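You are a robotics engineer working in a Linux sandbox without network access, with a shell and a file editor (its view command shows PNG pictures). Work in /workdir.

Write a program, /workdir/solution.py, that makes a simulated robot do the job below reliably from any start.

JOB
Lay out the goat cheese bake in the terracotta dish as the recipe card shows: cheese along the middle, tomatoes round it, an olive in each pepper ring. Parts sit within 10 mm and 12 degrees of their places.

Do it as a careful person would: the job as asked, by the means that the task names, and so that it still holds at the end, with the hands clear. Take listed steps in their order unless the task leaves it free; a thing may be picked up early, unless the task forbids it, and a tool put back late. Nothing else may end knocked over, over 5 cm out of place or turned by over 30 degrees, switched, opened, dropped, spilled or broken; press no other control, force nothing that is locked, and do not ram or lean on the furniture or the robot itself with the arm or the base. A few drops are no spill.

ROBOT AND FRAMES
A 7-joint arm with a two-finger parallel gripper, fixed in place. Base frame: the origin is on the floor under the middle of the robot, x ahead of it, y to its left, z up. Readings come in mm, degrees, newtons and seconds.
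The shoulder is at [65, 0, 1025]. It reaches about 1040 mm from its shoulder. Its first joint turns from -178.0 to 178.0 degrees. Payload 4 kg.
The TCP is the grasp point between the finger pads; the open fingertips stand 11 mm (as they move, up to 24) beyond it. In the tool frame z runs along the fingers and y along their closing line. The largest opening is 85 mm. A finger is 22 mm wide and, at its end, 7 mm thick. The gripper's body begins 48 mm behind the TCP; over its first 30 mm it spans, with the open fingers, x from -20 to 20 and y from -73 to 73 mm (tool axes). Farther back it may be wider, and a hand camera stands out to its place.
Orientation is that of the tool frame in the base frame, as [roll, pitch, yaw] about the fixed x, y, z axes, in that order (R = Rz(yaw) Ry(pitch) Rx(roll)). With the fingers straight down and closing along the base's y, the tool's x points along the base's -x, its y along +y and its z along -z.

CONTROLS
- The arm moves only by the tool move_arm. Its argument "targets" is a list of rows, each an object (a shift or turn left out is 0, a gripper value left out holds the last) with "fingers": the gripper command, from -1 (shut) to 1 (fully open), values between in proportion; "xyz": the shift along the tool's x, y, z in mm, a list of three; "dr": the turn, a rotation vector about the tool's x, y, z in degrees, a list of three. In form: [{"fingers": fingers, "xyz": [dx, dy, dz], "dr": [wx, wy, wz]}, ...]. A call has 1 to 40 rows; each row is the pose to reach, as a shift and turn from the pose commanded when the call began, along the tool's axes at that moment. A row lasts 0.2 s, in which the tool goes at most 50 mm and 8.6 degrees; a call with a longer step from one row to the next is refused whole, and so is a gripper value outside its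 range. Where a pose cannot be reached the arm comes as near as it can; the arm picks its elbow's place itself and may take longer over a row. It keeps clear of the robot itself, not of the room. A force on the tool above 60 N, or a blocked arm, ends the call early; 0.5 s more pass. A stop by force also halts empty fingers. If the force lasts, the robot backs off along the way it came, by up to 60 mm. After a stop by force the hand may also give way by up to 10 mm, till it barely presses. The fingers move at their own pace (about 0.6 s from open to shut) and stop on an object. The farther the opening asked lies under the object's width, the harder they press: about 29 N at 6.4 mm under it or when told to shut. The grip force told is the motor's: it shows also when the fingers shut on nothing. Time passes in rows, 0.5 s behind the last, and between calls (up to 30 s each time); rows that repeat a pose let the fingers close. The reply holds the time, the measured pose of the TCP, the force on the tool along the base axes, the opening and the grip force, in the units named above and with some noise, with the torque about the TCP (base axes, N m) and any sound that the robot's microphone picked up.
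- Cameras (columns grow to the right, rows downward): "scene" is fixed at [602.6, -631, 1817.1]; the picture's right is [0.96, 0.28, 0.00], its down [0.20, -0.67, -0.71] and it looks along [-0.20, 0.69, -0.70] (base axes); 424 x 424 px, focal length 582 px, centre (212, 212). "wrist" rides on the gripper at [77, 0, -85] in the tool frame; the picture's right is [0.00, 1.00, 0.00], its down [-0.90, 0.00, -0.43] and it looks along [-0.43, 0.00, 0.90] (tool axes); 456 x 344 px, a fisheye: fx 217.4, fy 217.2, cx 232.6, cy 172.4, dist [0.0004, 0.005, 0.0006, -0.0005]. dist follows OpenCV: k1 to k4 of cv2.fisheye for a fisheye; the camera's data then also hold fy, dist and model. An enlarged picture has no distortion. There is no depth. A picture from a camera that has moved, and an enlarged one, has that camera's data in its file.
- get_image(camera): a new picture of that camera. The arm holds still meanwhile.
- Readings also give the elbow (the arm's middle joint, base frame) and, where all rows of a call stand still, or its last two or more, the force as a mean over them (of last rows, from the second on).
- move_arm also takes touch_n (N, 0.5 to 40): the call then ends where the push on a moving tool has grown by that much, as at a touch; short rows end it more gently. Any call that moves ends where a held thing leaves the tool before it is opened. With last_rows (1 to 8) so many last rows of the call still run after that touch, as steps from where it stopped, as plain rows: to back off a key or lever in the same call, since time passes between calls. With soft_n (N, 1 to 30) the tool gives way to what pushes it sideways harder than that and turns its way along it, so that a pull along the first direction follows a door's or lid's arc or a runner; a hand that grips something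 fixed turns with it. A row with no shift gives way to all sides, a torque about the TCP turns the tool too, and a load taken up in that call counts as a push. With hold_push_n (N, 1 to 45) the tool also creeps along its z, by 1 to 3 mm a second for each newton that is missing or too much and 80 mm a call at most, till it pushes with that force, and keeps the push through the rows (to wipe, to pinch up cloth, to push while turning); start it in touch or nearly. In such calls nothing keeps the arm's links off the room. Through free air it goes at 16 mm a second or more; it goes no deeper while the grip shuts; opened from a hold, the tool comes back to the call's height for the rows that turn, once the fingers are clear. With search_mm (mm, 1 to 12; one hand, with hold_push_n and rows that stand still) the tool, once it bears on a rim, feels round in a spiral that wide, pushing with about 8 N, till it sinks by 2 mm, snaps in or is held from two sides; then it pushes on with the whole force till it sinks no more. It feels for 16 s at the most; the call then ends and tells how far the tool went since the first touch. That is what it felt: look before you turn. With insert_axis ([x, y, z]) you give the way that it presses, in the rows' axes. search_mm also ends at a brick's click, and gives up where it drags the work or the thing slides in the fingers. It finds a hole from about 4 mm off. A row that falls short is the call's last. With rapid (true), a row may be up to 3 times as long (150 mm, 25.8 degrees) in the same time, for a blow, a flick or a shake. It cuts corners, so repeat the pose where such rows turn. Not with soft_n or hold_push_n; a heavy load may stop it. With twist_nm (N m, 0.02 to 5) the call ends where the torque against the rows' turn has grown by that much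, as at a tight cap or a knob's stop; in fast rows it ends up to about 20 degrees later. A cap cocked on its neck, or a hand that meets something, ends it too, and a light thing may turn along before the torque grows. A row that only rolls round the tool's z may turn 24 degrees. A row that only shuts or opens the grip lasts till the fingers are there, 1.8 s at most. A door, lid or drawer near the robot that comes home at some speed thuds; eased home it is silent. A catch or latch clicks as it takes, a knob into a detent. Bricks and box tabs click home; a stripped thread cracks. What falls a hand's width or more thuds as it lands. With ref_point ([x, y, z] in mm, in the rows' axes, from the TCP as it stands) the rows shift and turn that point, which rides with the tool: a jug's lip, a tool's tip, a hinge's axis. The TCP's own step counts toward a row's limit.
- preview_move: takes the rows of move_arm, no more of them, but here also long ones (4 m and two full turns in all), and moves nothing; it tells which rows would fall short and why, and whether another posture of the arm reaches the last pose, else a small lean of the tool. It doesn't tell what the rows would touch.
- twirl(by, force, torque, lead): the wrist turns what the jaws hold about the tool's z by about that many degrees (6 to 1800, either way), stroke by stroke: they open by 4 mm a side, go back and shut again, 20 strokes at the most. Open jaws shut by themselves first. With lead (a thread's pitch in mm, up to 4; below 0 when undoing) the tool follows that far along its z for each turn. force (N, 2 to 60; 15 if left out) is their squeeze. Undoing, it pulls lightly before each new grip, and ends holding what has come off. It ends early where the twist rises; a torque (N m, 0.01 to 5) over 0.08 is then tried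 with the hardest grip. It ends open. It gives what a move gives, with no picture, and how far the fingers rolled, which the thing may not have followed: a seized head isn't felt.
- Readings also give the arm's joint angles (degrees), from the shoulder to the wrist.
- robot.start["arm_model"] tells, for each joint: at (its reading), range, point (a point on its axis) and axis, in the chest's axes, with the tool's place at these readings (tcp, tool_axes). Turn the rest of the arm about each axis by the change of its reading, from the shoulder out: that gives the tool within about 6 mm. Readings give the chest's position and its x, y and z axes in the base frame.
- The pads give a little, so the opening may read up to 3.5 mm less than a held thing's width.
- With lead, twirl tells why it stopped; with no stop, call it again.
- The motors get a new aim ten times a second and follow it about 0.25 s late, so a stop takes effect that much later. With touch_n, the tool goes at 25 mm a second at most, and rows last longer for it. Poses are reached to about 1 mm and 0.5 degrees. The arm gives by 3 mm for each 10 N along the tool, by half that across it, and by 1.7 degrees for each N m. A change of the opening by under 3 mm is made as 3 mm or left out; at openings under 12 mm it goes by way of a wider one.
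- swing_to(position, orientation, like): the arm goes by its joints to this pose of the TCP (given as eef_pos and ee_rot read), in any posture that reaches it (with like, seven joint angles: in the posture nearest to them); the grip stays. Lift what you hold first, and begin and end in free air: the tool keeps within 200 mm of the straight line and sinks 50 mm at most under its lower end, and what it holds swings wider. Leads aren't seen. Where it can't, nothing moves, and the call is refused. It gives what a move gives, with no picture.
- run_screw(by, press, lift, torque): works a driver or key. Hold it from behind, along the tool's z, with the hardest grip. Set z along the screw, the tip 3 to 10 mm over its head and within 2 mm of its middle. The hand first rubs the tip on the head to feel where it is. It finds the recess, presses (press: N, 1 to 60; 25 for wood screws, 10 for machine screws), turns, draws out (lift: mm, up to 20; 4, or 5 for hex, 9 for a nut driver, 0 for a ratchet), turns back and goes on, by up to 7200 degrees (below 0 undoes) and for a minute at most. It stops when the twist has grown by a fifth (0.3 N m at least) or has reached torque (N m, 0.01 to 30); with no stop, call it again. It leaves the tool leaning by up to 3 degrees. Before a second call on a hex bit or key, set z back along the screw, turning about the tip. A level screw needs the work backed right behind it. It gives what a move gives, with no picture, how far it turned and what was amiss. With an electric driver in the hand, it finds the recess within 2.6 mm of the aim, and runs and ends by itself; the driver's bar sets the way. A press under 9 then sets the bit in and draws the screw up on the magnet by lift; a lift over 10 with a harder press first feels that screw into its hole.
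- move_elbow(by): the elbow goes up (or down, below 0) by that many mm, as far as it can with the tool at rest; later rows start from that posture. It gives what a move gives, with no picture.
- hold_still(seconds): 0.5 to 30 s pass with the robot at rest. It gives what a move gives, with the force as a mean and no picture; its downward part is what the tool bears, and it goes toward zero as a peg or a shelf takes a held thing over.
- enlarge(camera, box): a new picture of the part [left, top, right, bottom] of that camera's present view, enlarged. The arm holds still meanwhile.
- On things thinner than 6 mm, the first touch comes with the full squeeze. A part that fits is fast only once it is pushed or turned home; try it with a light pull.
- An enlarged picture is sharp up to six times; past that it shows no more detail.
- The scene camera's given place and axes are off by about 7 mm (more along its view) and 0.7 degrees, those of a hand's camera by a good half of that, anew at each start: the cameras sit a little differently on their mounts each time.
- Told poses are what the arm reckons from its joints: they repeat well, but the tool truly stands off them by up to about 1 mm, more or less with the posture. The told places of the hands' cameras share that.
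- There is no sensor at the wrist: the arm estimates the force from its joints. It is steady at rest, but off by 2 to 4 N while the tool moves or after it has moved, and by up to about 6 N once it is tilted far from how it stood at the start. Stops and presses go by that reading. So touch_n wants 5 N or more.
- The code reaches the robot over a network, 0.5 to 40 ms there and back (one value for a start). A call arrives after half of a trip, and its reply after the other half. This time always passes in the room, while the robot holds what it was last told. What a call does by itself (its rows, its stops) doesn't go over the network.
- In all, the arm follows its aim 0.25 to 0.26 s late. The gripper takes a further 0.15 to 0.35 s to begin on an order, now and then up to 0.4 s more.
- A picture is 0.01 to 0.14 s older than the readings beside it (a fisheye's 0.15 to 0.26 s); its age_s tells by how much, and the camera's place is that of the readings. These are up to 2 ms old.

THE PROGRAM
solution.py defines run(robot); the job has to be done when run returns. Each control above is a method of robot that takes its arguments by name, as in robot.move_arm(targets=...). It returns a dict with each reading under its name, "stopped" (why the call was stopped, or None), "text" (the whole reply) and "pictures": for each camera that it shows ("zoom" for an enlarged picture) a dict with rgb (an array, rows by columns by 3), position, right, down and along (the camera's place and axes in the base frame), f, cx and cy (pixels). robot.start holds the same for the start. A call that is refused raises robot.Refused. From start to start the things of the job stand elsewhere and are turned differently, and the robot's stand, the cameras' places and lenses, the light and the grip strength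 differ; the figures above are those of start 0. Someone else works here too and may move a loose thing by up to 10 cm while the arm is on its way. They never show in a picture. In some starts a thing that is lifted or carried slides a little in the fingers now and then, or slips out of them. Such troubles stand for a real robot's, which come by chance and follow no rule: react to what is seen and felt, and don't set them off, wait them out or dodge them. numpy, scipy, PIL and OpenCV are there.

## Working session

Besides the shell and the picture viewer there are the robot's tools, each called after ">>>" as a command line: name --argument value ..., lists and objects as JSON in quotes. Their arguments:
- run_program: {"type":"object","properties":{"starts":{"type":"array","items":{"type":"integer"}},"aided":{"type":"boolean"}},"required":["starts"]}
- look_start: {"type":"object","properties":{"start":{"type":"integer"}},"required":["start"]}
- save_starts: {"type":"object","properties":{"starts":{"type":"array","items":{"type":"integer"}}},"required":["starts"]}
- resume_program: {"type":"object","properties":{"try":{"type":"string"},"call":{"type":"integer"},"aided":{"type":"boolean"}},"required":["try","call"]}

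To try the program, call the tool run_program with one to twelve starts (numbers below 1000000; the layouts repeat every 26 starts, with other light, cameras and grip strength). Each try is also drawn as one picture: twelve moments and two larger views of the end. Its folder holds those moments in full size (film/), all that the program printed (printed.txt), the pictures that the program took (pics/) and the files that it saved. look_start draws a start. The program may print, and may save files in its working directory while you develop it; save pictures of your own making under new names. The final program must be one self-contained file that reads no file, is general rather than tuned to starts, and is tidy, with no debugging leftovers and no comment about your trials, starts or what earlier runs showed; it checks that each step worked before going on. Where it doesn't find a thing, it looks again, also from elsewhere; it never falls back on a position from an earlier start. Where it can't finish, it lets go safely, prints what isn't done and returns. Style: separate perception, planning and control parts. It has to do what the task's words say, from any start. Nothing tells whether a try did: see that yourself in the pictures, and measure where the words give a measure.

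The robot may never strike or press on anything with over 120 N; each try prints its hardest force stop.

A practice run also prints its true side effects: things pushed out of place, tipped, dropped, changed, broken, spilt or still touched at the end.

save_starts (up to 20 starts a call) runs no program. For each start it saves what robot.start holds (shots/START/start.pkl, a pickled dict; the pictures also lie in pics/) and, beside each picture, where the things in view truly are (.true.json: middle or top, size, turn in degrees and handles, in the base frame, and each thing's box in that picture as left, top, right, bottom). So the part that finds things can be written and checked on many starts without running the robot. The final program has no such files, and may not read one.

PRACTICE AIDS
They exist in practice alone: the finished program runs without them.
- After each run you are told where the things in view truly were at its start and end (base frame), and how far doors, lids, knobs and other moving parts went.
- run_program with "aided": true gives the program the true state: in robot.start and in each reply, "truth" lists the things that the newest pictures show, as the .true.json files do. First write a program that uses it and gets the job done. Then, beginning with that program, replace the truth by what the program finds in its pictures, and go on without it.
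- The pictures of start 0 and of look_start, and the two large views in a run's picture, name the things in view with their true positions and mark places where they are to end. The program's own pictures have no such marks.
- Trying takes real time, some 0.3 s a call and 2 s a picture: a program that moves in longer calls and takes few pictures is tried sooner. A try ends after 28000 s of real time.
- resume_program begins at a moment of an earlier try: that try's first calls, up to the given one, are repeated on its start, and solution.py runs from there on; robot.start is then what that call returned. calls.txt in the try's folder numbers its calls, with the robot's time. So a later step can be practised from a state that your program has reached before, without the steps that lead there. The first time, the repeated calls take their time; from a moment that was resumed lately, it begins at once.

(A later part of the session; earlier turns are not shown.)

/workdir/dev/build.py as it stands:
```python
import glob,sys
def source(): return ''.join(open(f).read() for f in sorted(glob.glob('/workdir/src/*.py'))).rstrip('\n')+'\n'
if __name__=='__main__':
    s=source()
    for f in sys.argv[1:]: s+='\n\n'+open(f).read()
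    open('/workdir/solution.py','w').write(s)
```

```bash
cd /workdir; grep -l twirl dev/*.py; ls runs | tr '\n' ' ' | cut -c1-2500; for r in runs/06[2-6]*; do echo == $r; head -8 $r/trace.txt | cut -c1-260; done 2>/dev/null | head -70
```

```text
dev/exp22.py
dev/exp3.py
002_start1 004_start3 005_start3 006_start3 007_start1 007_start12 008_start12 008_start18 008_start19 008_start9 009_start10 009_start14 009_start17 009_start20 009_start22 009_start25 009_start4 009_start5 010_start0 011_start0 012_start0 013_start0 013_start1 013_start15 013_start18 013_start3 013_start7 014_start0 014_start15 014_start7 015_start15 016_start15 017_start15 018_start15 019_start0 019_start15 019_start18 020_start15 021_start15 022_start15 022_start7 023_start15 023_start26 023_start27 023_start28 023_start29 023_start30 023_start31 023_start32 023_start33 023_start34 024_start15 024_start26 024_start28 025_start0 025_start1 025_start15 025_start18 025_start2 025_start20 025_start3 025_start7 026_start1 027_start1 028_start1 029_start1 030_start1 030_start10 030_start11 030_start12 030_start13 030_start14 030_start16 030_start4 030_start5 030_start6 030_start8 030_start9 031_start12 032_start12 033_start0 033_start2 033_start7 034_start12 034_start17 034_start19 034_start21 034_start22 034_start23 035_start17 036_start14 036_start17 036_start5 036_start6 037_start14 037_start15 038_start15 039_start14 039_start15 039_start17 039_start5 040_start14 040_start15 040_start17 040_start5 040_start6 041_start35 041_start36 041_start37 041_start38 042_start12 042_start17 042_start19 042_start21 042_start22 042_start23 043_start22 044_start19 045_start35 045_start39 045_start40 045_start41 045_start42 045_start43 045_start44 045_start45 045_start46 045_start47 045_start48 045_start49 046_start13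 046_start3 046_start44 046_start8 047_start44 047_start45 047_start47 047_start48 047_start50 047_start51 047_start52 047_start53 047_start54 047_start55 047_start56 047_start8 048_start17 048_start52 049_start52 050_start17 050_start52 051_start52 052_start0 052_start17 053_start52 054_start52 055_start52 056_start52 057_start52 058_start52 059_start14 059_start17 059_start3 060_start11 060_start3 061_start15 061_start2 061_start26 061_start7 062_start17 062_start52 063_start15 063_start17 063_start52 064_start13 064_start43 064_start47 065_start15 065_start52 066_start15 066_start52 067_start8 068_start44 068_start8 069_start50 070_start15 070_start17 070_start52 
== runs/062_start17
v_sleep 36.0:7(2.3)>36.0:7 36.5:8(2.1)>36.5:8 33.6:36(1.3)>33.6:2 BROKEN
v_moving 34.5:0(3.4)>34.5:0 BROKEN
v_still 36.5:9(2.1)>36.5:8 33.9:0!(2.5)>33.9:1 BROKEN
v_touch 36.5:7(1.6)>36.5:8 32.8:4!(2.1)>32.8:4 34.5:0(1.5)>34.5:0 BROKEN
v_ramp 36.0:7(3.8)>36.0:7 37.7:2!(3.6)>33.9:6 36.0:2!(3.0)>34.5:0 BROKEN
v_soft 34.5:1!(2.3)>34.5:1 BROKEN
== runs/062_start52
v_sleep 30.4:25(1.2)>34.0:0 BROKEN
v_moving 36.4:12(3.6)>36.4:11 34.0:0!(2.5)>34.0:1 BROKEN
v_still 35.5:16(1.2)>34.3:0 BROKEN
v_touch 33.7:0!(2.4)>34.0:0 BROKEN
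v_ramp 34.3:0!(2.9)>34.3:0 BROKEN
v_soft 36.0:8(2.2)>36.0:8 35.5:0!(2.3)>35.5:0 BROKEN
== runs/063_start15
aim 29 low 9 dx 0
32.5:13(2.1)>32.5:14 32.5:13(2.3)>32.5:13
33.2:15(2.0)>32.9:15 32.5:17(2.2)>32.5:17
32.5:17(2.0)>32.5:17 31.9:13(2.3)>31.9:14
32.9:17(2.1)>32.9:17 32.9:17(2.5)>32.9:16
33.6:19(2.1)>33.6:19 32.9:14(1.7)>32.9:14
32.9:18(2.6)>32.9:18 32.9:17(2.0)>32.9:17
== runs/063_start17
aim 30.4 low 9 dx 0
33.6:16(2.1)>33.6:15 33.1:14(2.5)>33.1:14
33.6:15(2.0)>33.6:16 32.5:12(2.3)>32.5:11
33.1:15(2.3)>33.1:15 33.1:12(2.3)>33.1:12
33.1:11(2.1)>33.1:12 32.8:12(2.1)>32.8:11
33.9:17(2.5)>33.9:17 33.1:13(2.2)>33.1:13
33.9:17(2.0)>33.9:17 33.6:14(2.3)>33.6:14
== runs/063_start52
aim 27 low 9 dx 0
29.9:17(2.1)>29.9:18 29.9:15(2.1)>29.9:14
29.9:16(2.0)>29.9:16 29.9:13(2.2)>29.9:14
30.8:22(2.4)>30.8:22 31.3:20(1.8)>31.3:20
30.4:18(2.3)>30.4:18 29.9:14(2.2)>29.9:14
29.9:18(2.2)>29.9:18 29.9:14(2.3)>29.9:15
30.8:20(2.5)>30.8:20 30.4:20(1.8)>30.4:21
== runs/064_start13
aim 22 low 9 dx 0
27.5:22(2.0)>27.5:21
28.9:23(2.0)>28.9:23
28.9:25(1.8)>28.4:24
28.4:22(2.1)>28.4:22
28.1:23(2.3)>28.1:23
27.5:22(2.2)>27.5:22
== runs/064_start43
aim 22 low 9 dx 0
27.5:30(2.2)>27.5:24
26.9:21(2.5)>26.9:21
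27.5:21(2.1)>27.5:22
27.5:22(2.0)>27.5:22
22.4:0(1.7)>22.4:0 BROKEN
27.5:30(2.3)>27.5:23
== runs/064_start47
aim 22 low 9 dx 0
31.6:25(1.6)>31.6:25
32.0:25(1.5)>32.0:25
29.2:25(2.0)>29.6:18
31.2:25(1.8)>30.8:24
29.6:17(2.1)>29.6:18
29.6:25(2.1)>30.0:19
== runs/065_start15
v_rev 35.9:8(2.0)>35.9:7 35.9:8(2.2)>35.9:8 44.1:0(2.3)>34.0:0 BROKEN
v_mov 36.5:10(3.0)>36.5:10 36.5:9(2.5)>36.5:9 35.9:8(2.6)>35.9:8 36.5:10(2.6)>36.5:10 35.9:9(2.5)>35.9:10 36.5:10(2.6)>36.5:10 35.9:9(2.5)>35.9:9 36.9:10(2.5)>36.9:9 36.5:9(2.5)>36.5:9 35.5:6(2.6)>35.5:6
v_push 36.5:7(1.5)>36.5:7 36.5:8(1.5)>36.5:8 36.5:8(1.5)>36.5:7 36.5:10(1.9)>36.5:10 35.5:4(2.6)>35.5:4 35.5:5(1.5)>35.5:4 34.4:0!(2.3)>34.4:0 BROKEN
v_rapid 36.5:9(2.2)>36.5:9 36.5:8(2.0)>36.5:8 36.5:8(1.8)>36.5:8 36.5:9(2.3)>36.5:9 35.9:9(2.2)>35.9:9 36.5:10(2.5)>36.5:11 35.9:8(1.5)>35.9:8 35.9:10(2.1)>36.5:10 35.9:9(1.5)>35.9:9 35.9:8(2.1)>35.9:8
v_dith 35.5:10(3.1)>35.5:10 36.5:7(3.0)>36.5:7 34.4:0(3.4)>34.4:0 BROKEN
v_wide 35.5:4(2.6)>35.1:4 35.5:4(1.7)>35.5:5 36.5:2!(2.7)>34.0:0 BROKEN
== runs/065_start52
```

```bash
cd /workdir; grep -n -B3 -A12 twirl dev/exp22.py | cut -c1-220 | head -80; for r in runs/04[89]* runs/05[0-8]*; do if grep -q -i twirl $r/calls.txt 2>/dev/null; then echo $r; cat $r/printed.txt | head -20 | cut -c1-400; fi; done; grep -l -i twirl runs/*/calls.txt
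```

```text
9-        arm.reading=r=robot.move_arm(targets=[{'fingers':o/42.5-1}]*n)
10-        return '%.1f:%.0f%s(%.1f)'%(r['opening'],r['gripper_force'],'!'*bool(r['stopped']),r['clock']-t0)
11-    def tw(**kw):
12:        t0=arm.reading['clock'];arm.reading=r=robot.twirl(**kw)
13-        return '%s -> %.1f:%.1f (%.1fs) %s %s | %s'%(kw,r['opening'],r['gripper_force'],r['clock']-t0,r['eef_pos'],r['stopped'],r['text'][-330:].replace('\n',' / '))
14-    V=[dict(by=-6,force=8,lead=-1),dict(by=-30,force=8,lead=-4),dict(by=6,force=8)]
15-    for k,t in enumerate(items[:3]):
16-      try:
17-        w=38.5;low=9
18-        def at(t):
19-            return x.down(t['centre'],t['foot_top_z'][0]+low+fingertip(w),t['yaw'])
20-        arm.aimed_opening=w+16;x.go(at(t).shifted(UP*60))
21-        x.see();t=x.thing(t['name'],t['centre']);p=at(t);x.go(p.shifted(UP*60))
22-        arm.slide(p,8);print(arm.reading['eef_pos'],file=log)
23-        print(tw(**V[k]),file=log,flush=True)
24-        x.wait(.5);print(arm.opening,arm.reading['gripper_force'],file=log,flush=True)
runs/049_start52
runs/015_start15/calls.txt
runs/016_start15/calls.txt
runs/049_start52/calls.txt
```

```bash
cd /workdir; cut -c1-520 runs/049_start52/trace.txt; for r in runs/050_start52 runs/051_start52 runs/053_start52 runs/054_start52 runs/055_start52 runs/056_start52 runs/057_start52 runs/058_start52; do echo == $r; head -9 $r/trace.txt | cut -c1-330; done
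```

```text
[-31.5, 641.8, 776.0]
{'by': -6, 'force': 8, 'lead': -1} -> 25.7:0.0 (12.5s) [-32.9, 643.4, 780.2] None |  [0.8, 0.4, -1.4] / mean force: [0.76, 0.51, -1.35] / moment: [0.19, 0.05, -0.12] / opening: 25.7 / gripper_force: 0.0 / joint angles: [90.4, 62.4, -19.4, 55.6, 18.9, 64.2, -54.4] / elbow: [62.9, 371.8, 1222.0] / chest position: [-0.1, 0.1, 1024.6] / chest axes: [[1.0, 0.0, 0.0], [0.0, 1.0, 0.0], [0.0, 0.0, 1.0]] / fingers rolled: -6.0 / strokes: 2
25.7 0.1
[33.4, 577.9, 775.3]
{'by': -30, 'force': 8, 'lead': -4} -> 25.7:0.0 (5.5s) [33.3, 578.2, 777.0] None | .8, 0.3, -1.7] / mean force: [0.93, 0.41, -1.41] / moment: [-0.04, 0.03, -0.19] / opening: 25.7 / gripper_force: 0.0 / joint angles: [80.5, 55.0, -23.8, 75.8, 24.5, 54.0, -25.7] / elbow: [122.1, 336.8, 1267.9] / chest position: [-0.1, 0.1, 1024.6] / chest axes: [[1.0, 0.0, 0.0], [0.0, 1.0, 0.0], [0.0, 0.0, 1.0]] / fingers rolled: -30.0 / strokes: 1
25.7 0.1
[29.5, 702.4, 775.7]
{'by': 6, 'force': 8} -> 29.2:0.1 (4.9s) [29.4, 702.1, 777.2] None |  [1.3, 0.6, -0.4] / mean force: [1.47, 0.68, -0.08] / moment: [0.08, -0.02, -0.04] / opening: 29.2 / gripper_force: 0.1 / joint angles: [89.2, 71.8, -13.8, 32.5, 13.7, 76.7, -51.8] / elbow: [70.9, 399.0, 1158.0] / chest position: [-0.1, 0.1, 1024.6] / chest axes: [[1.0, 0.0, 0.0], [0.0, 1.0, 0.0], [0.0, 0.0, 1.0]] / fingers rolled: 6.0 / strokes: 1
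29.2 0.0
== runs/050_start52
aim 33.3: 35.5:10(1.9) 35.5:11(1.3) 35.2:11(1.4) 35.5:10(1.9) 35.5:8(2.3) 35.2:10(1.3) 33.7:0!(2.1) BROKEN
aim 34.0: 36.4:8(1.3) 35.5:17(1.1)>34.0:2!(1.3) BROKEN
aim 34.7: 36.7:7(1.2) 34.3:0!(2.6)>34.9:0(0.8) BROKEN
aim 33.3: 35.5:10(2.0) 35.5:7(2.1) 35.5:10(1.9) 32.5:6(2.4)>34.3:4!(0.5) 34.9:5(1.2) 34.3:4(1.2) 34.3:4(1.1) 34.3:4(1.2) 34.3:4(1.2) 34.0:7(1.2) 33.7:0!(1.8) BROKEN
aim 34.0: 36.0:8(1.4) 35.5:18(1.2)>36.0:6!(1.2) 35.2:7(1.2) 35.5:7(1.5) 35.5:5(1.2) 35.5:6(1.2) 35.5:5(1.2) 36.0:5(1.7) 35.5:7(1.4) 35.5:6(1.2) 31.6:29(1.3)>34.3:0!(0.8) BROKEN
aim 34.7: 36.4:5(1.2) 36.4:8(1.2) 36.0:4(1.2) 36.7:6(1.1) 36.0:7(1.4) 33.7:36(1.3)>34.9:0!(0.8) BROKEN
== runs/051_start52
36.4 85 1 1.30s 38.4:11.8 | 1.00s 38.4:11.6 | 1.00s 38.4:11.7 | 1.10s 38.4:11.8
36.4 57 1 1.30s 38.1:12.7 | 1.00s 38.4:9.3 | 1.00s 38.4:9.9 | 1.10s 38.4:10.0
36.4 85 2 1.50s 38.1:11.6 | 1.00s 38.4:9.6 | 1.00s 38.4:9.9 | 1.10s 38.4:9.2
36.4 57 2 0.90s 38.1:8.9 | 1.00s 38.1:9.2 | 1.10s 38.1:8.6 | 1.00s 38.1:8.6
36.4 85 3 1.60s 38.4:7.1 | 1.00s 38.4:6.7 | 1.10s 38.4:7.3 | 1.00s 38.4:7.3
36.4 57 3 1.10s 38.1:8.8 | 1.00s 38.1:8.5 | 1.10s 38.1:8.7 | 1.00s 38.1:8.8
36.4 85 1 1.20s 38.1:9.3 | 1.10s 38.1:9.3 | 1.00s 38.1:8.7 | 1.00s 38.1:9.4
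36.4 57 1 1.20s 37.2:15.9 | 1.10s 38.1:6.5 | 1.00s 38.1:6.3 | 1.00s 38.1:6.1
36.4 85 2 1.40s 38.1:6.2 | 1.10s 38.1:5.9 | 1.00s 38.1:5.8 | 1.00s 38.1:5.6
== runs/053_start52
pre 40.0 aim 33.3: [40.0:0(1.1)]33.7:0!(2.5) BROKEN
pre 38.5 aim 33.3: [38.4:1(1.1)]34.0:2!(2.4) BROKEN
pre 37.3 aim 33.3: [38.1:1(1.3)]35.5:10(2.2) 35.2:9(2.0) 33.2:0(2.2)>33.7:0!(0.5) BROKEN
pre 40.0 aim 33.3: [40.5:0(1.4)]31.3:31(1.5)>33.7:0!(0.8) BROKEN
pre 38.5 aim 33.3: [38.4:0(1.1)]34.3:6(1.8) 34.3:6(1.7) 29.9:28(1.6)>33.7:0!(0.8) BROKEN
pre 37.3 aim 33.3: [38.1:1(1.1)]36.0:11(1.5) [37.6:2(1.1)]35.5:12(2.0) 35.5:8(2.1) 35.2:9(2.0) 31.6:34(2.3)>32.0:2!(0.7) BROKEN
== runs/054_start52
['stopped', 'text', 'every row is in reach', 'truth', 'pictures']
== runs/055_start52
== runs/056_start52
== runs/057_start52
aim 35.6: 36.7:6.7(1.4) 32.0:25.0(1.3)>36.4:0.1!(0.9) NONE lift 0.0 0.0
aim 36.3: 36.4:0.1!(2.0) NONE lift 0.0 0.0
aim 37.0: 38.1:1.3(1.2) 37.6:3.3(1.3) 37.6:0.3(1.1) 38.1:1.2(1.2) 37.2:1.3(1.2) 37.6:1.8(1.2)>38.1:1.7(0.7) 37.6:0.7(1.1) 37.2:2.0(1.0)>37.6:2.3(0.7) 37.6:1.2(1.2) 38.1:1.1(1.2) 37.2:1.4(1.1) 37.6:2.2(1.2)>38.1:2.0(0.7) lift 0.0 0.0
aim 35.6: 36.7:4.6(1.3) 37.2:5.1(1.2) 37.2:4.9(1.2) 37.2:4.7(1.2) 36.7:5.7(1.0) 32.0:25.1(1.4)>36.0:0.0!(0.8) NONE lift 0.0 0.0
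aim 36.3: 36.4:5.2(1.4) 36.7:0.2!(1.8) NONE lift 0.0 0.0
aim 37.0: 37.6:1.1(1.0) 36.7:5.5(1.2)>37.2:5.2(0.7) 37.6:1.0(1.2) 38.1:1.4(1.1) 37.2:1.1(1.2) NONE lift 0.0 0.1
== runs/058_start52head: cannot open 'runs/055_start52/trace.txt' for reading: No such file or directory
head: cannot open 'runs/056_start52/trace.txt' for reading: No such file or directory
head: cannot open 'runs/058_start52/trace.txt' for reading: No such file or directory
```

```bash
cd /workdir; grep -h -A3 'def v_' dev/exp31.py dev/exp33.py dev/exp34.py | cut -c1-230 | head -90; for r in runs/065_start52 runs/066_start15 runs/066_start52; do echo == $r; head -8 $r/trace.txt | cut -c1-300; done
```

```text
    def v_sleep(): a=call([(A,.6)]);time.sleep(2);return a+'>'+still()
    def v_moving(): return call([(A,.6*(i%2==0)) for i in range(12)])+'>'+still()
    def v_still(): return call([(A,.6)])+'>'+still(2)
    def v_touch(): return call([(A,0)]*3,touch_n=20)+'>'+still()
    def v_ramp(): return call([(max(A,50-3.2*i),.6*(i%2==0)) for i in range(14)])+'>'+still()
    def v_soft(): return call([(A,0)]*3,soft_n=20)+'>'+still()
    V=[v_sleep,v_moving,v_still,v_touch,v_ramp,v_soft]
    for k,t in enumerate(items):
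      try:
--
    def v_rev(): call([(70,0)]);return call([(20,2.5),(A,0),(A,2.5),(A,0),(A,0)])+'>'+still()
    def v_mov(): return call([(A,2.5*(i%2==0)) for i in range(10)])+'>'+still()
    def v_push(): return call([(A,0)]*3,hold_push_n=1)+'>'+still()
    def v_rapid(): return call([(A,0)]*3,rapid=True)+'>'+still()
    def v_dith(): return call([(A+.5*(i%2),0) for i in range(10)])+'>'+still()
    def v_wide(): call([(80,0)]);return call([(A,0)]*3)+'>'+still()
    V=[v_rev,v_mov,v_push,v_rapid,v_dith,v_wide]
    for k,t in enumerate(items):
      try:
== runs/065_start52
v_rev 36.4:11(1.5)>36.4:12 36.0:9(2.1)>36.0:10 36.0:8(2.1)>36.0:8 36.0:8(2.3)>36.0:8 36.0:8(2.0)>36.0:8 43.5:0(2.3)>34.0:0 BROKEN
v_mov 36.0:8(2.5)>36.0:7 36.0:10(2.6)>36.0:10 33.7:0!(2.4)>34.0:0 BROKEN
v_push 36.0:11(2.2)>36.0:12 36.4:10(2.3)>36.4:10 30.4:23(2.0)>34.0:0 BROKEN
v_rapid 35.5:0!(2.3)>35.5:0 BROKEN
v_dith 35.5:13(3.8)>35.5:12 36.4:8(3.1)>36.4:8 35.5:7(3.1)>35.5:7 36.0:10(3.0)>36.0:11 35.2:12(2.9)>35.2:12 35.5:10(3.2)>35.5:10 36.0:7(3.0)>36.0:7 35.5:10(3.2)>35.5:10 36.0:7(3.1)>36.0:7 36.0:8(3.2)>36.0:8
v_wide 36.4:8(1.8)>36.4:8 36.4:8(2.0)>36.4:8 36.0:8(1.9)>36.0:7 36.4:8(2.4)>36.4:7 33.7:7(2.8)>33.7:6 34.9:0!(2.2)>34.3:0 BROKEN
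== runs/066_start15
36.6+3.1 34.0:25.3(0.9) 36.5:0.0(1.4) BROKEN lift 0.0 0.0
36.0+3.1 36.9:4.6(1.4) 36.9:5.2(1.4) 46.0:1.9(1.4) 36.5:0.5(1.4) BROKEN lift 0.0 0.1
35.4+3.1 36.5:6.1(0.9) 34.4:30.8(0.9) 34.8:0.0(0.9) BROKEN lift 0.0 0.0
36.6+3.1 34.8:28.1(0.9) 36.5:0.0(0.9) BROKEN lift 0.0 0.0
36.0+3.1 39.5:0.1(1.4) BROKEN lift 0.0 0.0
35.4+3.1 36.9:5.4(1.4) 36.9:5.4(0.9) 36.5:5.7(0.9) 32.5:20.6(1.4) 35.5:0.1(0.9) BROKEN lift 0.0 0.0
== runs/066_start52
36.6+3.1 39.3:0.0(1.4) BROKEN lift 0.0 0.0
36.0+3.1 32.5:25.8(0.9) 35.5:0.0(1.5) BROKEN lift 0.0 0.0
35.4+3.1 36.4:7.4(0.9) 33.7:30.2(1.0) 35.5:0.0(0.9) BROKEN lift 0.0 0.0
36.6+3.1 37.6:2.9(1.0) 34.9:32.5(0.9) 36.7:0.1(0.9) BROKEN lift 0.0 0.0
36.0+3.1 37.2:3.8(1.0) 37.2:4.2(1.0) 36.4:4.9(1.4) 37.2:3.5(1.4) 36.7:3.2(0.9) 36.7:5.9(0.9) 33.7:28.0(0.9) 36.4:0.1(0.9) BROKEN lift 0.0 0.0
35.4+3.1 36.4:6.7(1.5) 36.7:6.4(0.9) 36.7:4.5(1.4) 35.5:0.1!(1.7) BROKEN lift 0.0 0.0
```

```bash
cd /workdir; cat > dev/exp36.py <<'E'
import time
def run(robot):
    rng=np.random.default_rng();log=open('trace.txt','w');t=[0]
    def call(o,n=1,**kw):
        r=robot.move_arm(targets=[{'fingers':o/42.5-1}]*n,**kw);d=r['clock']-t[0];t[0]=r['clock']
        return '%.1f:%.0f%s(%.1f)'%(r['opening'],r['gripper_force'],'!'*bool(r['stopped']),d)
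    for hi,lo in ((39.7,36.6),(54.5,34)):
        out=[]
        for i in range(40):
            time.sleep(rng.uniform(0,.1));a=call(hi);out.append(a+'>'+call(lo))
        print(hi,lo,*out,file=log,flush=True)
E
python3 dev/build.py dev/exp36.py; cat dev/spk.py | head -20; head -30 /tmp/spk.txt | cut -c1-200
```

```text
import sys,re
for d in sys.argv[1:]:
    L=[]
    for l in open(f'/workdir/runs/{d}/trace.txt'):
        if 'FILL' in l: kind=l.split()[3]
        m=re.search(r'^\s*([\d.]+)\s+#(\d+) (\w+) (\d+).*op ([\d.]+)/([\d.]+) g ([\d.]+)',l)
        if m: L.append((float(m[1]),int(m[2]),m[3],int(m[4]),float(m[5]),float(m[6]),float(m[7]),'left' in l,locals().get('kind')))
    for i in range(2,len(L)-1):
        a,b,c=L[i-1],L[i],L[i+1]
        if b[5]<a[5]-0.01 and b[3]==3 and b[2]=='move_arm':
            dt=b[0]-a[0]
            print(d[4:],b[8][:3],'#%d'%b[1],'from %.1f/%.1f:%.1f'%a[4:7],'step %.1f'%(a[5]-b[5]),'-> %.1f/%.1f:%.1f'%b[4:7],'~ %.1f:%.1f'%(c[4],c[6]),'dt %.1f'%dt,'!'*b[7],'SPIKE'*(max(b[6],c[6])>12))
start0 che #34 from 64.0/64.0:0.1 step 14.8 -> 49.2/49.2:0.1 ~ 49.2:0.1 dt 1.5  
start0 che #36 from 49.2/49.2:0.1 step 3.5 -> 47.5/45.7:5.5 ~ 47.5:6.1 dt 1.7  
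start0 che #62 from 64.0/64.0:0.1 step 14.8 -> 48.8/49.2:0.1 ~ 48.8:0.1 dt 1.5  
start0 che #64 from 48.8/49.2:0.1 step 3.5 -> 47.5/45.7:4.8 ~ 47.5:3.5 dt 1.1  
start0 che #90 from 64.3/64.0:0.0 step 14.8 -> 49.2/49.2:0.1 ~ 49.2:0.0 dt 1.5  
start0 che #92 from 49.2/49.2:0.0 step 3.5 -> 46.8/45.7:4.5 ~ 47.2:3.8 dt 2.1  
start0 tom #118 from 78.8/79.0:0.0 step 14.8 -> 64.8/64.2:0.1 ~ 64.8:0.0 dt 1.5  
start0 tom #120 from 64.8/64.2:0.0 step 5.1 -> 60.8/59.1:3.2 ~ 60.8:3.4 dt 1.3  
start0 tom #148 from 71.2/71.0:0.1 step 6.8 -> 64.3/64.2:0.1 ~ 64.3:0.0 dt 1.5  
start0 tom #150 from 64.3/64.2:0.0 step 5.1 -> 60.8/59.1:3.7 ~ 60.8:3.4 dt 1.5  
start0 tom #177 from 54.4/54.5:0.1 step 14.8 -> 40.4/39.7:0.0 ~ 40.4:0.1 dt 1.5  
start0 tom #179 from 40.4/39.7:0.1 step 5.1 -> 36.4/34.6:3.9 ~ 36.4:4.2 dt 1.3  
start0 tom #206 from 79.2/79.0:0.1 step 14.8 -> 64.3/64.2:0.1 ~ 64.3:0.0 dt 1.5  
start0 tom #208 from 64.3/64.2:0.0 step 5.1 -> 61.2/59.1:3.2 ~ 61.2:2.8 dt 1.5  
start0 tom #234 from 79.2/79.0:0.0 step 14.8 -> 64.3/64.2:0.0 ~ 64.3:0.0 dt 1.5  
start0 tom #236 from 64.3/64.2:0.0 step 5.1 -> 61.2/59.1:3.1 ~ 61.2:3.2 dt 1.7  
start0 tom #262 from 54.4/54.5:0.0 step 14.8 -> 39.1/39.7:0.0 ~ 39.1:0.0 dt 1.5  
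start0 tom #264 from 39.1/39.7:0.0 step 5.1 -> 36.4/34.6:4.0 ~ 36.4:4.1 dt 1.8  
start0 pep #290 from 56.9/57.0:0.1 step 14.8 -> 42.0/42.2:0.0 ~ 42.0:0.0 dt 1.5  
start0 pep #292 from 42.0/42.2:0.0 step 4.6 -> 39.6/37.6:6.8 ~ 39.6:6.2 dt 1.5  
start0 pep #319 from 57.1/57.0:0.1 step 14.8 -> 42.0/42.2:0.1 ~ 42.0:0.0 dt 1.5  
start0 pep #321 from 42.0/42.2:0.0 step 4.6 -> 38.9/37.6:5.5 ~ 38.9:5.8 dt 1.3  
start0 pep #348 from 57.1/57.0:0.1 step 14.8 -> 42.4/42.2:0.1 ~ 42.4:0.0 dt 1.5  
start0 pep #350 from 42.4/42.2:0.0 step 4.6 -> 39.1/37.6:4.3 ~ 39.1:4.3 dt 1.2  
start0 oli #377 from 34.0/33.6:0.1 step 14.8 -> 19.2/18.8:0.0 ~ 19.2:0.0 dt 1.5  
start0 oli #379 from 19.2/18.8:0.0 step 3.9 -> 24.8/14.9:0.0 ~ 16.1:1.1 dt 1.8  
start0 oli #383 from 24.8/24.5:0.2 step 10.7 -> 15.6/13.8:4.4 ~ 15.6:3.7 dt 1.5  
start0 oli #410 from 33.6/33.6:0.1 step 14.8 -> 18.4/18.8:0.0 ~ 18.4:0.1 dt 1.6  
start0 oli #412 from 18.4/18.8:0.1 step 3.9 -> 14.4/14.9:0.0 ~ 14.4:0.1 dt 1.1  
start0 oli #416 from 24.4/24.1:0.0 step 10.7 -> 13.7/13.4:0.3 ~ 13.7:0.6 dt 1.3  
```

>>> run_program --starts '[52]' --aided true

```text
start 52: the program ran to its end; ended at 195 s after 160 calls; force stops 0; side effects: none; picture: runs/071_start52/film.png
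truly, at the start (base frame, mm): terracotta dish middle [320.0, 467.0, 762.0], turned -2.0 degrees; plum tomato middle [-31.0, 642.0, 760.0], turned 48.0 degrees; plum tomato middle [33.0, 578.0, 760.0], turned 54.0 degrees; plum tomato middle [29.0, 702.0, 760.0], turned 51.0 degrees; plum tomato middle [93.0, 638.0, 760.0], turned 38.0 degrees; plum tomato middle [90.0, 762.0, 760.0], turned 40.0 degrees; plum tomato middle [153.0, 698.0, 760.0], turned 54.0 degrees; goat cheese round middle [662.0, 279.0, 750.0], turned 77.0 degrees; pepper ring middle [656.0, 55.0, 745.0], turned 20.0 degrees; black olive middle [571.0, 33.0, 748.0], turned -62.0 degrees; goat cheese round middle [233.0, 198.0, 750.0], turned 47.0 degrees; pepper ring middle [300.0, 151.0, 745.0], turned -64.0 degrees; black olive middle [403.0, 34.0, 748.0], turned 169.0 degrees; goat cheese round middle [450.0, 93.0, 762.0], turned -122.0 degrees; pepper ring middle [400.0, 161.0, 757.0], turned -20.0 degrees; black olive middle [539.0, 345.0, 749.0], turned -11.0 degrees
truly, at the end (base frame, mm): terracotta dish middle [320.0, 467.0, 762.0], turned -2.0 degrees; plum tomato middle [-31.0, 642.0, 760.0], turned 48.0 degrees; plum tomato middle [33.0, 578.0, 760.0], turned 54.0 degrees; plum tomato middle [29.0, 702.0, 760.0], turned 51.0 degrees; plum tomato middle [93.0, 638.0, 760.0], turned 38.0 degrees; plum tomato middle [90.0, 762.0, 760.0], turned 40.0 degrees; plum tomato middle [153.0, 698.0, 760.0], turned 54.0 degrees; goat cheese round middle [662.0, 279.0, 750.0], turned 77.0 degrees; pepper ring middle [656.0, 55.0, 745.0], turned 20.0 degrees; black olive middle [571.0, 33.0, 748.0], turned -62.0 degrees; goat cheese round middle [233.0, 198.0, 750.0], turned 47.0 degrees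; pepper ring middle [300.0, 151.0, 745.0], turned -64.0 degrees; black olive middle [403.0, 34.0, 748.0], turned 169.0 degrees; goat cheese round middle [450.0, 93.0, 762.0], turned -122.0 degrees; pepper ring middle [400.0, 161.0, 757.0], turned -20.0 degrees; black olive middle [539.0, 345.0, 749.0], turned -11.0 degrees
```

```bash
cd /workdir; cat runs/071_start52/trace.txt
```

```text
39.7 36.6 40.5:0(1.2)>37.2:0(1.2) 40.5:0(1.3)>37.2:0(1.2) 40.5:0(1.3)>37.2:0(1.3) 40.5:0(1.2)>37.2:0(1.3) 40.5:0(1.2)>37.2:0(1.3) 40.5:0(1.2)>37.2:0(1.2) 40.5:0(1.3)>37.2:0(1.2) 40.5:0(1.3)>37.2:0(1.2) 40.5:0(1.3)>37.2:0(1.3) 40.5:0(1.2)>37.2:0(1.2) 40.5:0(1.3)>37.2:0(1.3) 40.5:0(1.3)>37.2:0(1.3) 40.5:0(1.2)>37.2:0(1.2) 40.5:0(1.4)>37.2:0(1.2) 40.5:0(1.3)>37.2:0(1.3) 40.5:0(1.3)>37.2:0(1.2) 40.5:0(1.3)>37.2:0(1.3) 40.5:0(1.3)>37.2:0(1.2) 40.5:0(1.3)>37.2:0(1.3) 40.5:0(1.2)>37.2:0(1.3) 40.5:0(1.2)>37.2:0(1.3) 40.5:0(1.3)>37.2:0(1.3) 40.5:0(1.2)>37.2:0(1.2) 40.5:0(1.3)>37.2:0(1.2) 40.5:0(1.4)>37.2:0(1.2) 40.5:0(1.3)>37.2:0(1.2) 40.5:0(1.3)>37.2:0(1.2) 40.5:0(1.3)>37.2:0(1.2) 40.5:0(1.3)>37.2:0(1.3) 40.5:0(1.2)>37.2:0(1.3) 40.5:0(1.3)>37.2:0(1.2) 40.5:0(1.3)>37.2:0(1.3) 40.5:0(1.2)>37.2:0(1.3) 40.5:0(1.2)>37.2:0(1.2) 40.5:0(1.3)>36.4:0(1.3) 40.5:0(1.3)>36.4:0(1.2) 40.5:0(1.2)>36.4:0(1.3) 40.5:0(1.2)>36.4:0(1.3) 40.5:0(1.2)>36.4:0(1.3) 40.5:0(1.3)>37.2:0(1.2)
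54.5 34 54.4:0(1.2)>34.3:0(1.1) 54.4:0(1.2)>34.3:0(1.1) 54.4:0(1.2)>34.3:0(1.3) 54.4:0(1.2)>34.3:0(1.2) 54.4:0(1.1)>34.3:0(1.2) 54.4:0(1.1)>34.3:0(1.2) 54.4:0(1.1)>34.3:0(1.2) 54.4:0(1.2)>34.3:0(1.3) 54.4:0(1.2)>34.3:0(1.3) 54.4:0(1.2)>34.3:0(1.1) 54.4:0(1.2)>34.3:0(1.1) 54.4:0(1.2)>34.3:0(1.2) 54.4:0(1.3)>34.3:0(1.2) 54.4:0(1.1)>34.3:0(1.4) 54.4:0(1.2)>34.3:0(1.1) 54.4:0(1.2)>34.3:0(1.1) 54.4:0(1.2)>34.3:0(1.4) 54.4:0(1.3)>34.3:0(1.2) 54.4:0(1.2)>34.3:0(1.1) 54.4:0(1.2)>34.3:0(1.2) 54.4:0(1.1)>34.3:0(1.2) 54.4:0(1.2)>34.3:0(1.1) 54.4:0(1.1)>34.3:0(1.2) 54.4:0(1.4)>34.3:0(1.1) 54.4:0(1.4)>34.3:0(1.1) 54.4:0(1.2)>34.3:0(1.1) 54.4:0(1.2)>34.3:0(1.2) 54.4:0(1.1)>34.3:0(1.1) 54.4:0(1.2)>34.3:0(1.2) 54.4:0(1.1)>34.3:0(1.1) 54.4:0(1.2)>34.3:0(1.1) 54.4:0(1.2)>34.3:0(1.1) 54.4:0(1.3)>34.3:0(1.1) 54.4:0(1.1)>34.3:0(1.2) 54.4:0(1.1)>34.3:0(1.2) 54.4:0(1.2)>34.3:0(1.1) 54.4:0(1.4)>34.3:0(1.1) 54.4:0(1.1)>34.3:0(1.2) 54.4:0(1.2)>34.3:0(1.1) 54.4:0(1.2)>34.3:0(1.1)
```

```bash
cd /workdir && cat dev/build.py && wc -l src/*.py && cat src/a_head.py && cat dev/chk.py
```

```text
import glob,sys
def source(): return ''.join(open(f).read() for f in sorted(glob.glob('/workdir/src/*.py'))).rstrip('\n')+'\n'
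if __name__=='__main__':
    s=source()
    for f in sys.argv[1:]: s+='\n\n'+open(f).read()
    open('/workdir/solution.py','w').write(s)
  173 src/a_head.py
  295 src/b_perception.py
  323 src/c_fitting.py
  379 src/d_planning.py
  162 src/e_control.py
  527 src/f_job.py
 1859 total
"""Lay out the goat cheese bake in the terracotta dish, as the recipe card shows.

Units are mm, degrees and newtons; positions are in the base frame unless noted.
The file has five parts: facts and geometry, perception, planning, control, the job.
"""
from contextlib import suppress
from dataclasses import dataclass, replace
from functools import cache, cached_property
from itertools import pairwise, product
from operator import attrgetter, itemgetter

import cv2
import numpy as np
from scipy import ndimage
from scipy.interpolate import CubicSpline
from scipy.spatial.transform import Rotation

# ======================================================================================
# Facts and geometry
# ======================================================================================

CHEESE, TOMATO, RING, OLIVE = "cheese round", "tomato", "pepper ring", "olive"
SIZE = {CHEESE: (48.0, 48.0, 20.0), TOMATO: (63.0, 38.5, 33.0),
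        RING: (41.0, 41.0, 10.0), OLIVE: (23.0, 17.6, 17.2)}
ROUND = (CHEESE, RING)
SYMMETRY = {CHEESE: 15, RING: 15, TOMATO: 360, OLIVE: 180}  # turns that leave a part as it was

TABLE_Z = 740.0
TRAY_Z = TABLE_Z + 4
BOARD_Z = TABLE_Z + 12
SAUCE_Z = TABLE_Z + 11.3
CHEESE_TOP_Z = SAUCE_Z + SIZE[CHEESE][2]
RIM_Z = TABLE_Z + 43
DISH_RADII = np.array([169.8, 110.7])
BOARD_SIZE = np.array([270.0, 240.0])
CARD_WIDTH, CARD_LENGTH, CARD_SLOPE = 432.0, 305.0, np.radians(60)

SHOULDER = np.array([65.0, 0.0, 1025.0])
UP = np.array([0.0, 0.0, 1.0])


def wrap(angle, period=360.0):
    return (angle + period / 2) % period - period / 2


def heading(angle):
    return np.array([np.cos(np.radians(angle)), np.sin(np.radians(angle)), 0.0])


def bearing(vector):
    return np.degrees(np.arctan2(vector[1], vector[0]))


def unit(vectors):
    return vectors / (np.linalg.norm(vectors, axis=-1, keepdims=True) + 1e-12)


def turn(rotation_vector):
    return Rotation.from_rotvec(rotation_vector, degrees=True).as_matrix()


def turn_vector(matrix):
    return Rotation.from_matrix(matrix).as_rotvec(degrees=True)


def tilt_to(direction):
    """The shortest turn that takes the vertical to this direction, as a rotation vector."""
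    axis = np.cross(UP, direction)
    return unit(axis) * np.degrees(np.arctan2(np.linalg.norm(axis), direction[2]))


def spacing(a, b):
    """Distance between two points as seen from above."""
    return float(np.hypot(a[0] - b[0], a[1] - b[1]))


def grid(*axes):
    return np.stack(np.meshgrid(*axes, indexing="ij"), -1).reshape(-1, len(axes))


@dataclass(frozen=True, eq=False)
class Frame:
    """A position with three axes (the columns of `axes`)."""
    origin: np.ndarray
    axes: np.ndarray

    @staticmethod
    def level(x, y, z, yaw):
        return Frame(np.array([x, y, z], float), turn(UP * yaw))

    @property
    def yaw(self):
        return bearing(self.axes[:, 0])

    @property
    def tilt(self):
        return np.degrees(np.arccos(min(1.0, abs(self.axes[2, 2]))))

    def outer(self, points):
        return np.asarray(points, float) @ self.axes.T + self.origin

    def inner(self, points):
        return (np.asarray(points, float) - self.origin) @ self.axes

    def shifted(self, shift):
        return Frame(self.origin + shift, self.axes)

    def inverse(self):
        return Frame(-self.origin @ self.axes, self.axes.T)

    def __matmul__(self, other):
        return Frame(self.outer(other.origin), self.axes @ other.axes)


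@dataclass(frozen=True, eq=False)
class Part:
    """A piece of food. Its frame lies in its middle, x towards a tomato's wide end."""
    kind: str
    frame: Frame
    score: float = 0.0

    @property
    def centre(self):
        return self.frame.origin

    @property
    def foot(self):
        """The height of its lowest point."""
        half, rise = np.array(SIZE[self.kind]) / 2, self.frame.axes[2]
        if self.kind in ROUND:
            return self.centre[2] - half[0] * np.hypot(*rise[:2]) - half[2] * abs(rise[2])
        return self.centre[2] - np.linalg.norm(half * rise)

    @property
    def on_edge(self):
        return self.kind in ROUND and self.frame.tilt > 50

    @property
    def underside(self):
        return np.r_[self.centre[:2], self.foot]


def fingertip(opening):
    """How far the fingertips stand beyond the TCP."""
    return np.sqrt(57.1 ** 2 - (opening / 2 - 4.9) ** 2) - 32.5


def finger_thickness(behind_tip):
    return np.interp(behind_tip, [5, 7, 9, 14, 20, 35, 50], [7, 10.5, 12, 13.3, 14, 20, 32])


def card_distance(card, points):
    """Distance to the recipe card and its stand. The card's frame lies in the middle of
    its foot, x pointing to its back."""
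    back, across, up = np.moveaxis(card.inner(points), -1, 0)
    return np.maximum.reduce([np.abs(across) - CARD_WIDTH / 2,
                              up * np.cos(CARD_SLOPE) - back * np.sin(CARD_SLOPE),
                              up - CARD_LENGTH * np.sin(CARD_SLOPE)])


def board_distance(board, points):
    """Distance from the cutting board's outline as seen from above, below 0 inside."""
    beyond = np.abs(board.inner(points)[..., :2]) - BOARD_SIZE / 2
    return np.linalg.norm(np.maximum(beyond, 0), axis=-1) + np.minimum(beyond.max(-1), 0)


def rim_distance(dish, points):
    """Distance from the dish's outline as seen from above, below 0 inside."""
    scaled = dish.inner(points)[..., :2] / DISH_RADII + 1e-9
    size = np.linalg.norm(scaled, axis=-1)
    return (size - 1) * size / np.linalg.norm(scaled / DISH_RADII, axis=-1)


# end states pasted as lines: start dish(x y yaw) | tomatoes x y z yaw ; ... | cheeses | rings | olives
import sys,re,numpy as np
sys.path.insert(0,'/workdir/dev')
from S import *
for l in sys.stdin:
    if not l.strip(): continue
    h,*G=l.split('|');s,x,y,yaw=map(float,h.split());D=Frame.level(x,y,TABLE_Z,yaw)
    T={k:np.array([[float(v) for v in p.split()] for p in g.split(';')]) for k,g in zip((TOMATO,CHEESE,RING,OLIVE),G)}
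    out=[];w=[0,0]
    for pl in recipe():
        g=D@pl.frame;t=min(T[pl.kind],key=lambda t:spacing(t,g.origin));e=np.linalg.norm(g.origin-t[:3]);a=0 if pl.kind in ROUND else abs(wrap(t[3]-g.yaw,180))
        w=[max(w[0],e),max(w[1],a)];out.append('%s%.0f/%.0f'%(pl.kind[0],e,a))
    print(int(s),'worst %.1f mm %.1f deg'%tuple(w),'OK' if w[0]<10 and w[1]<12 else 'FAIL',*out)
```

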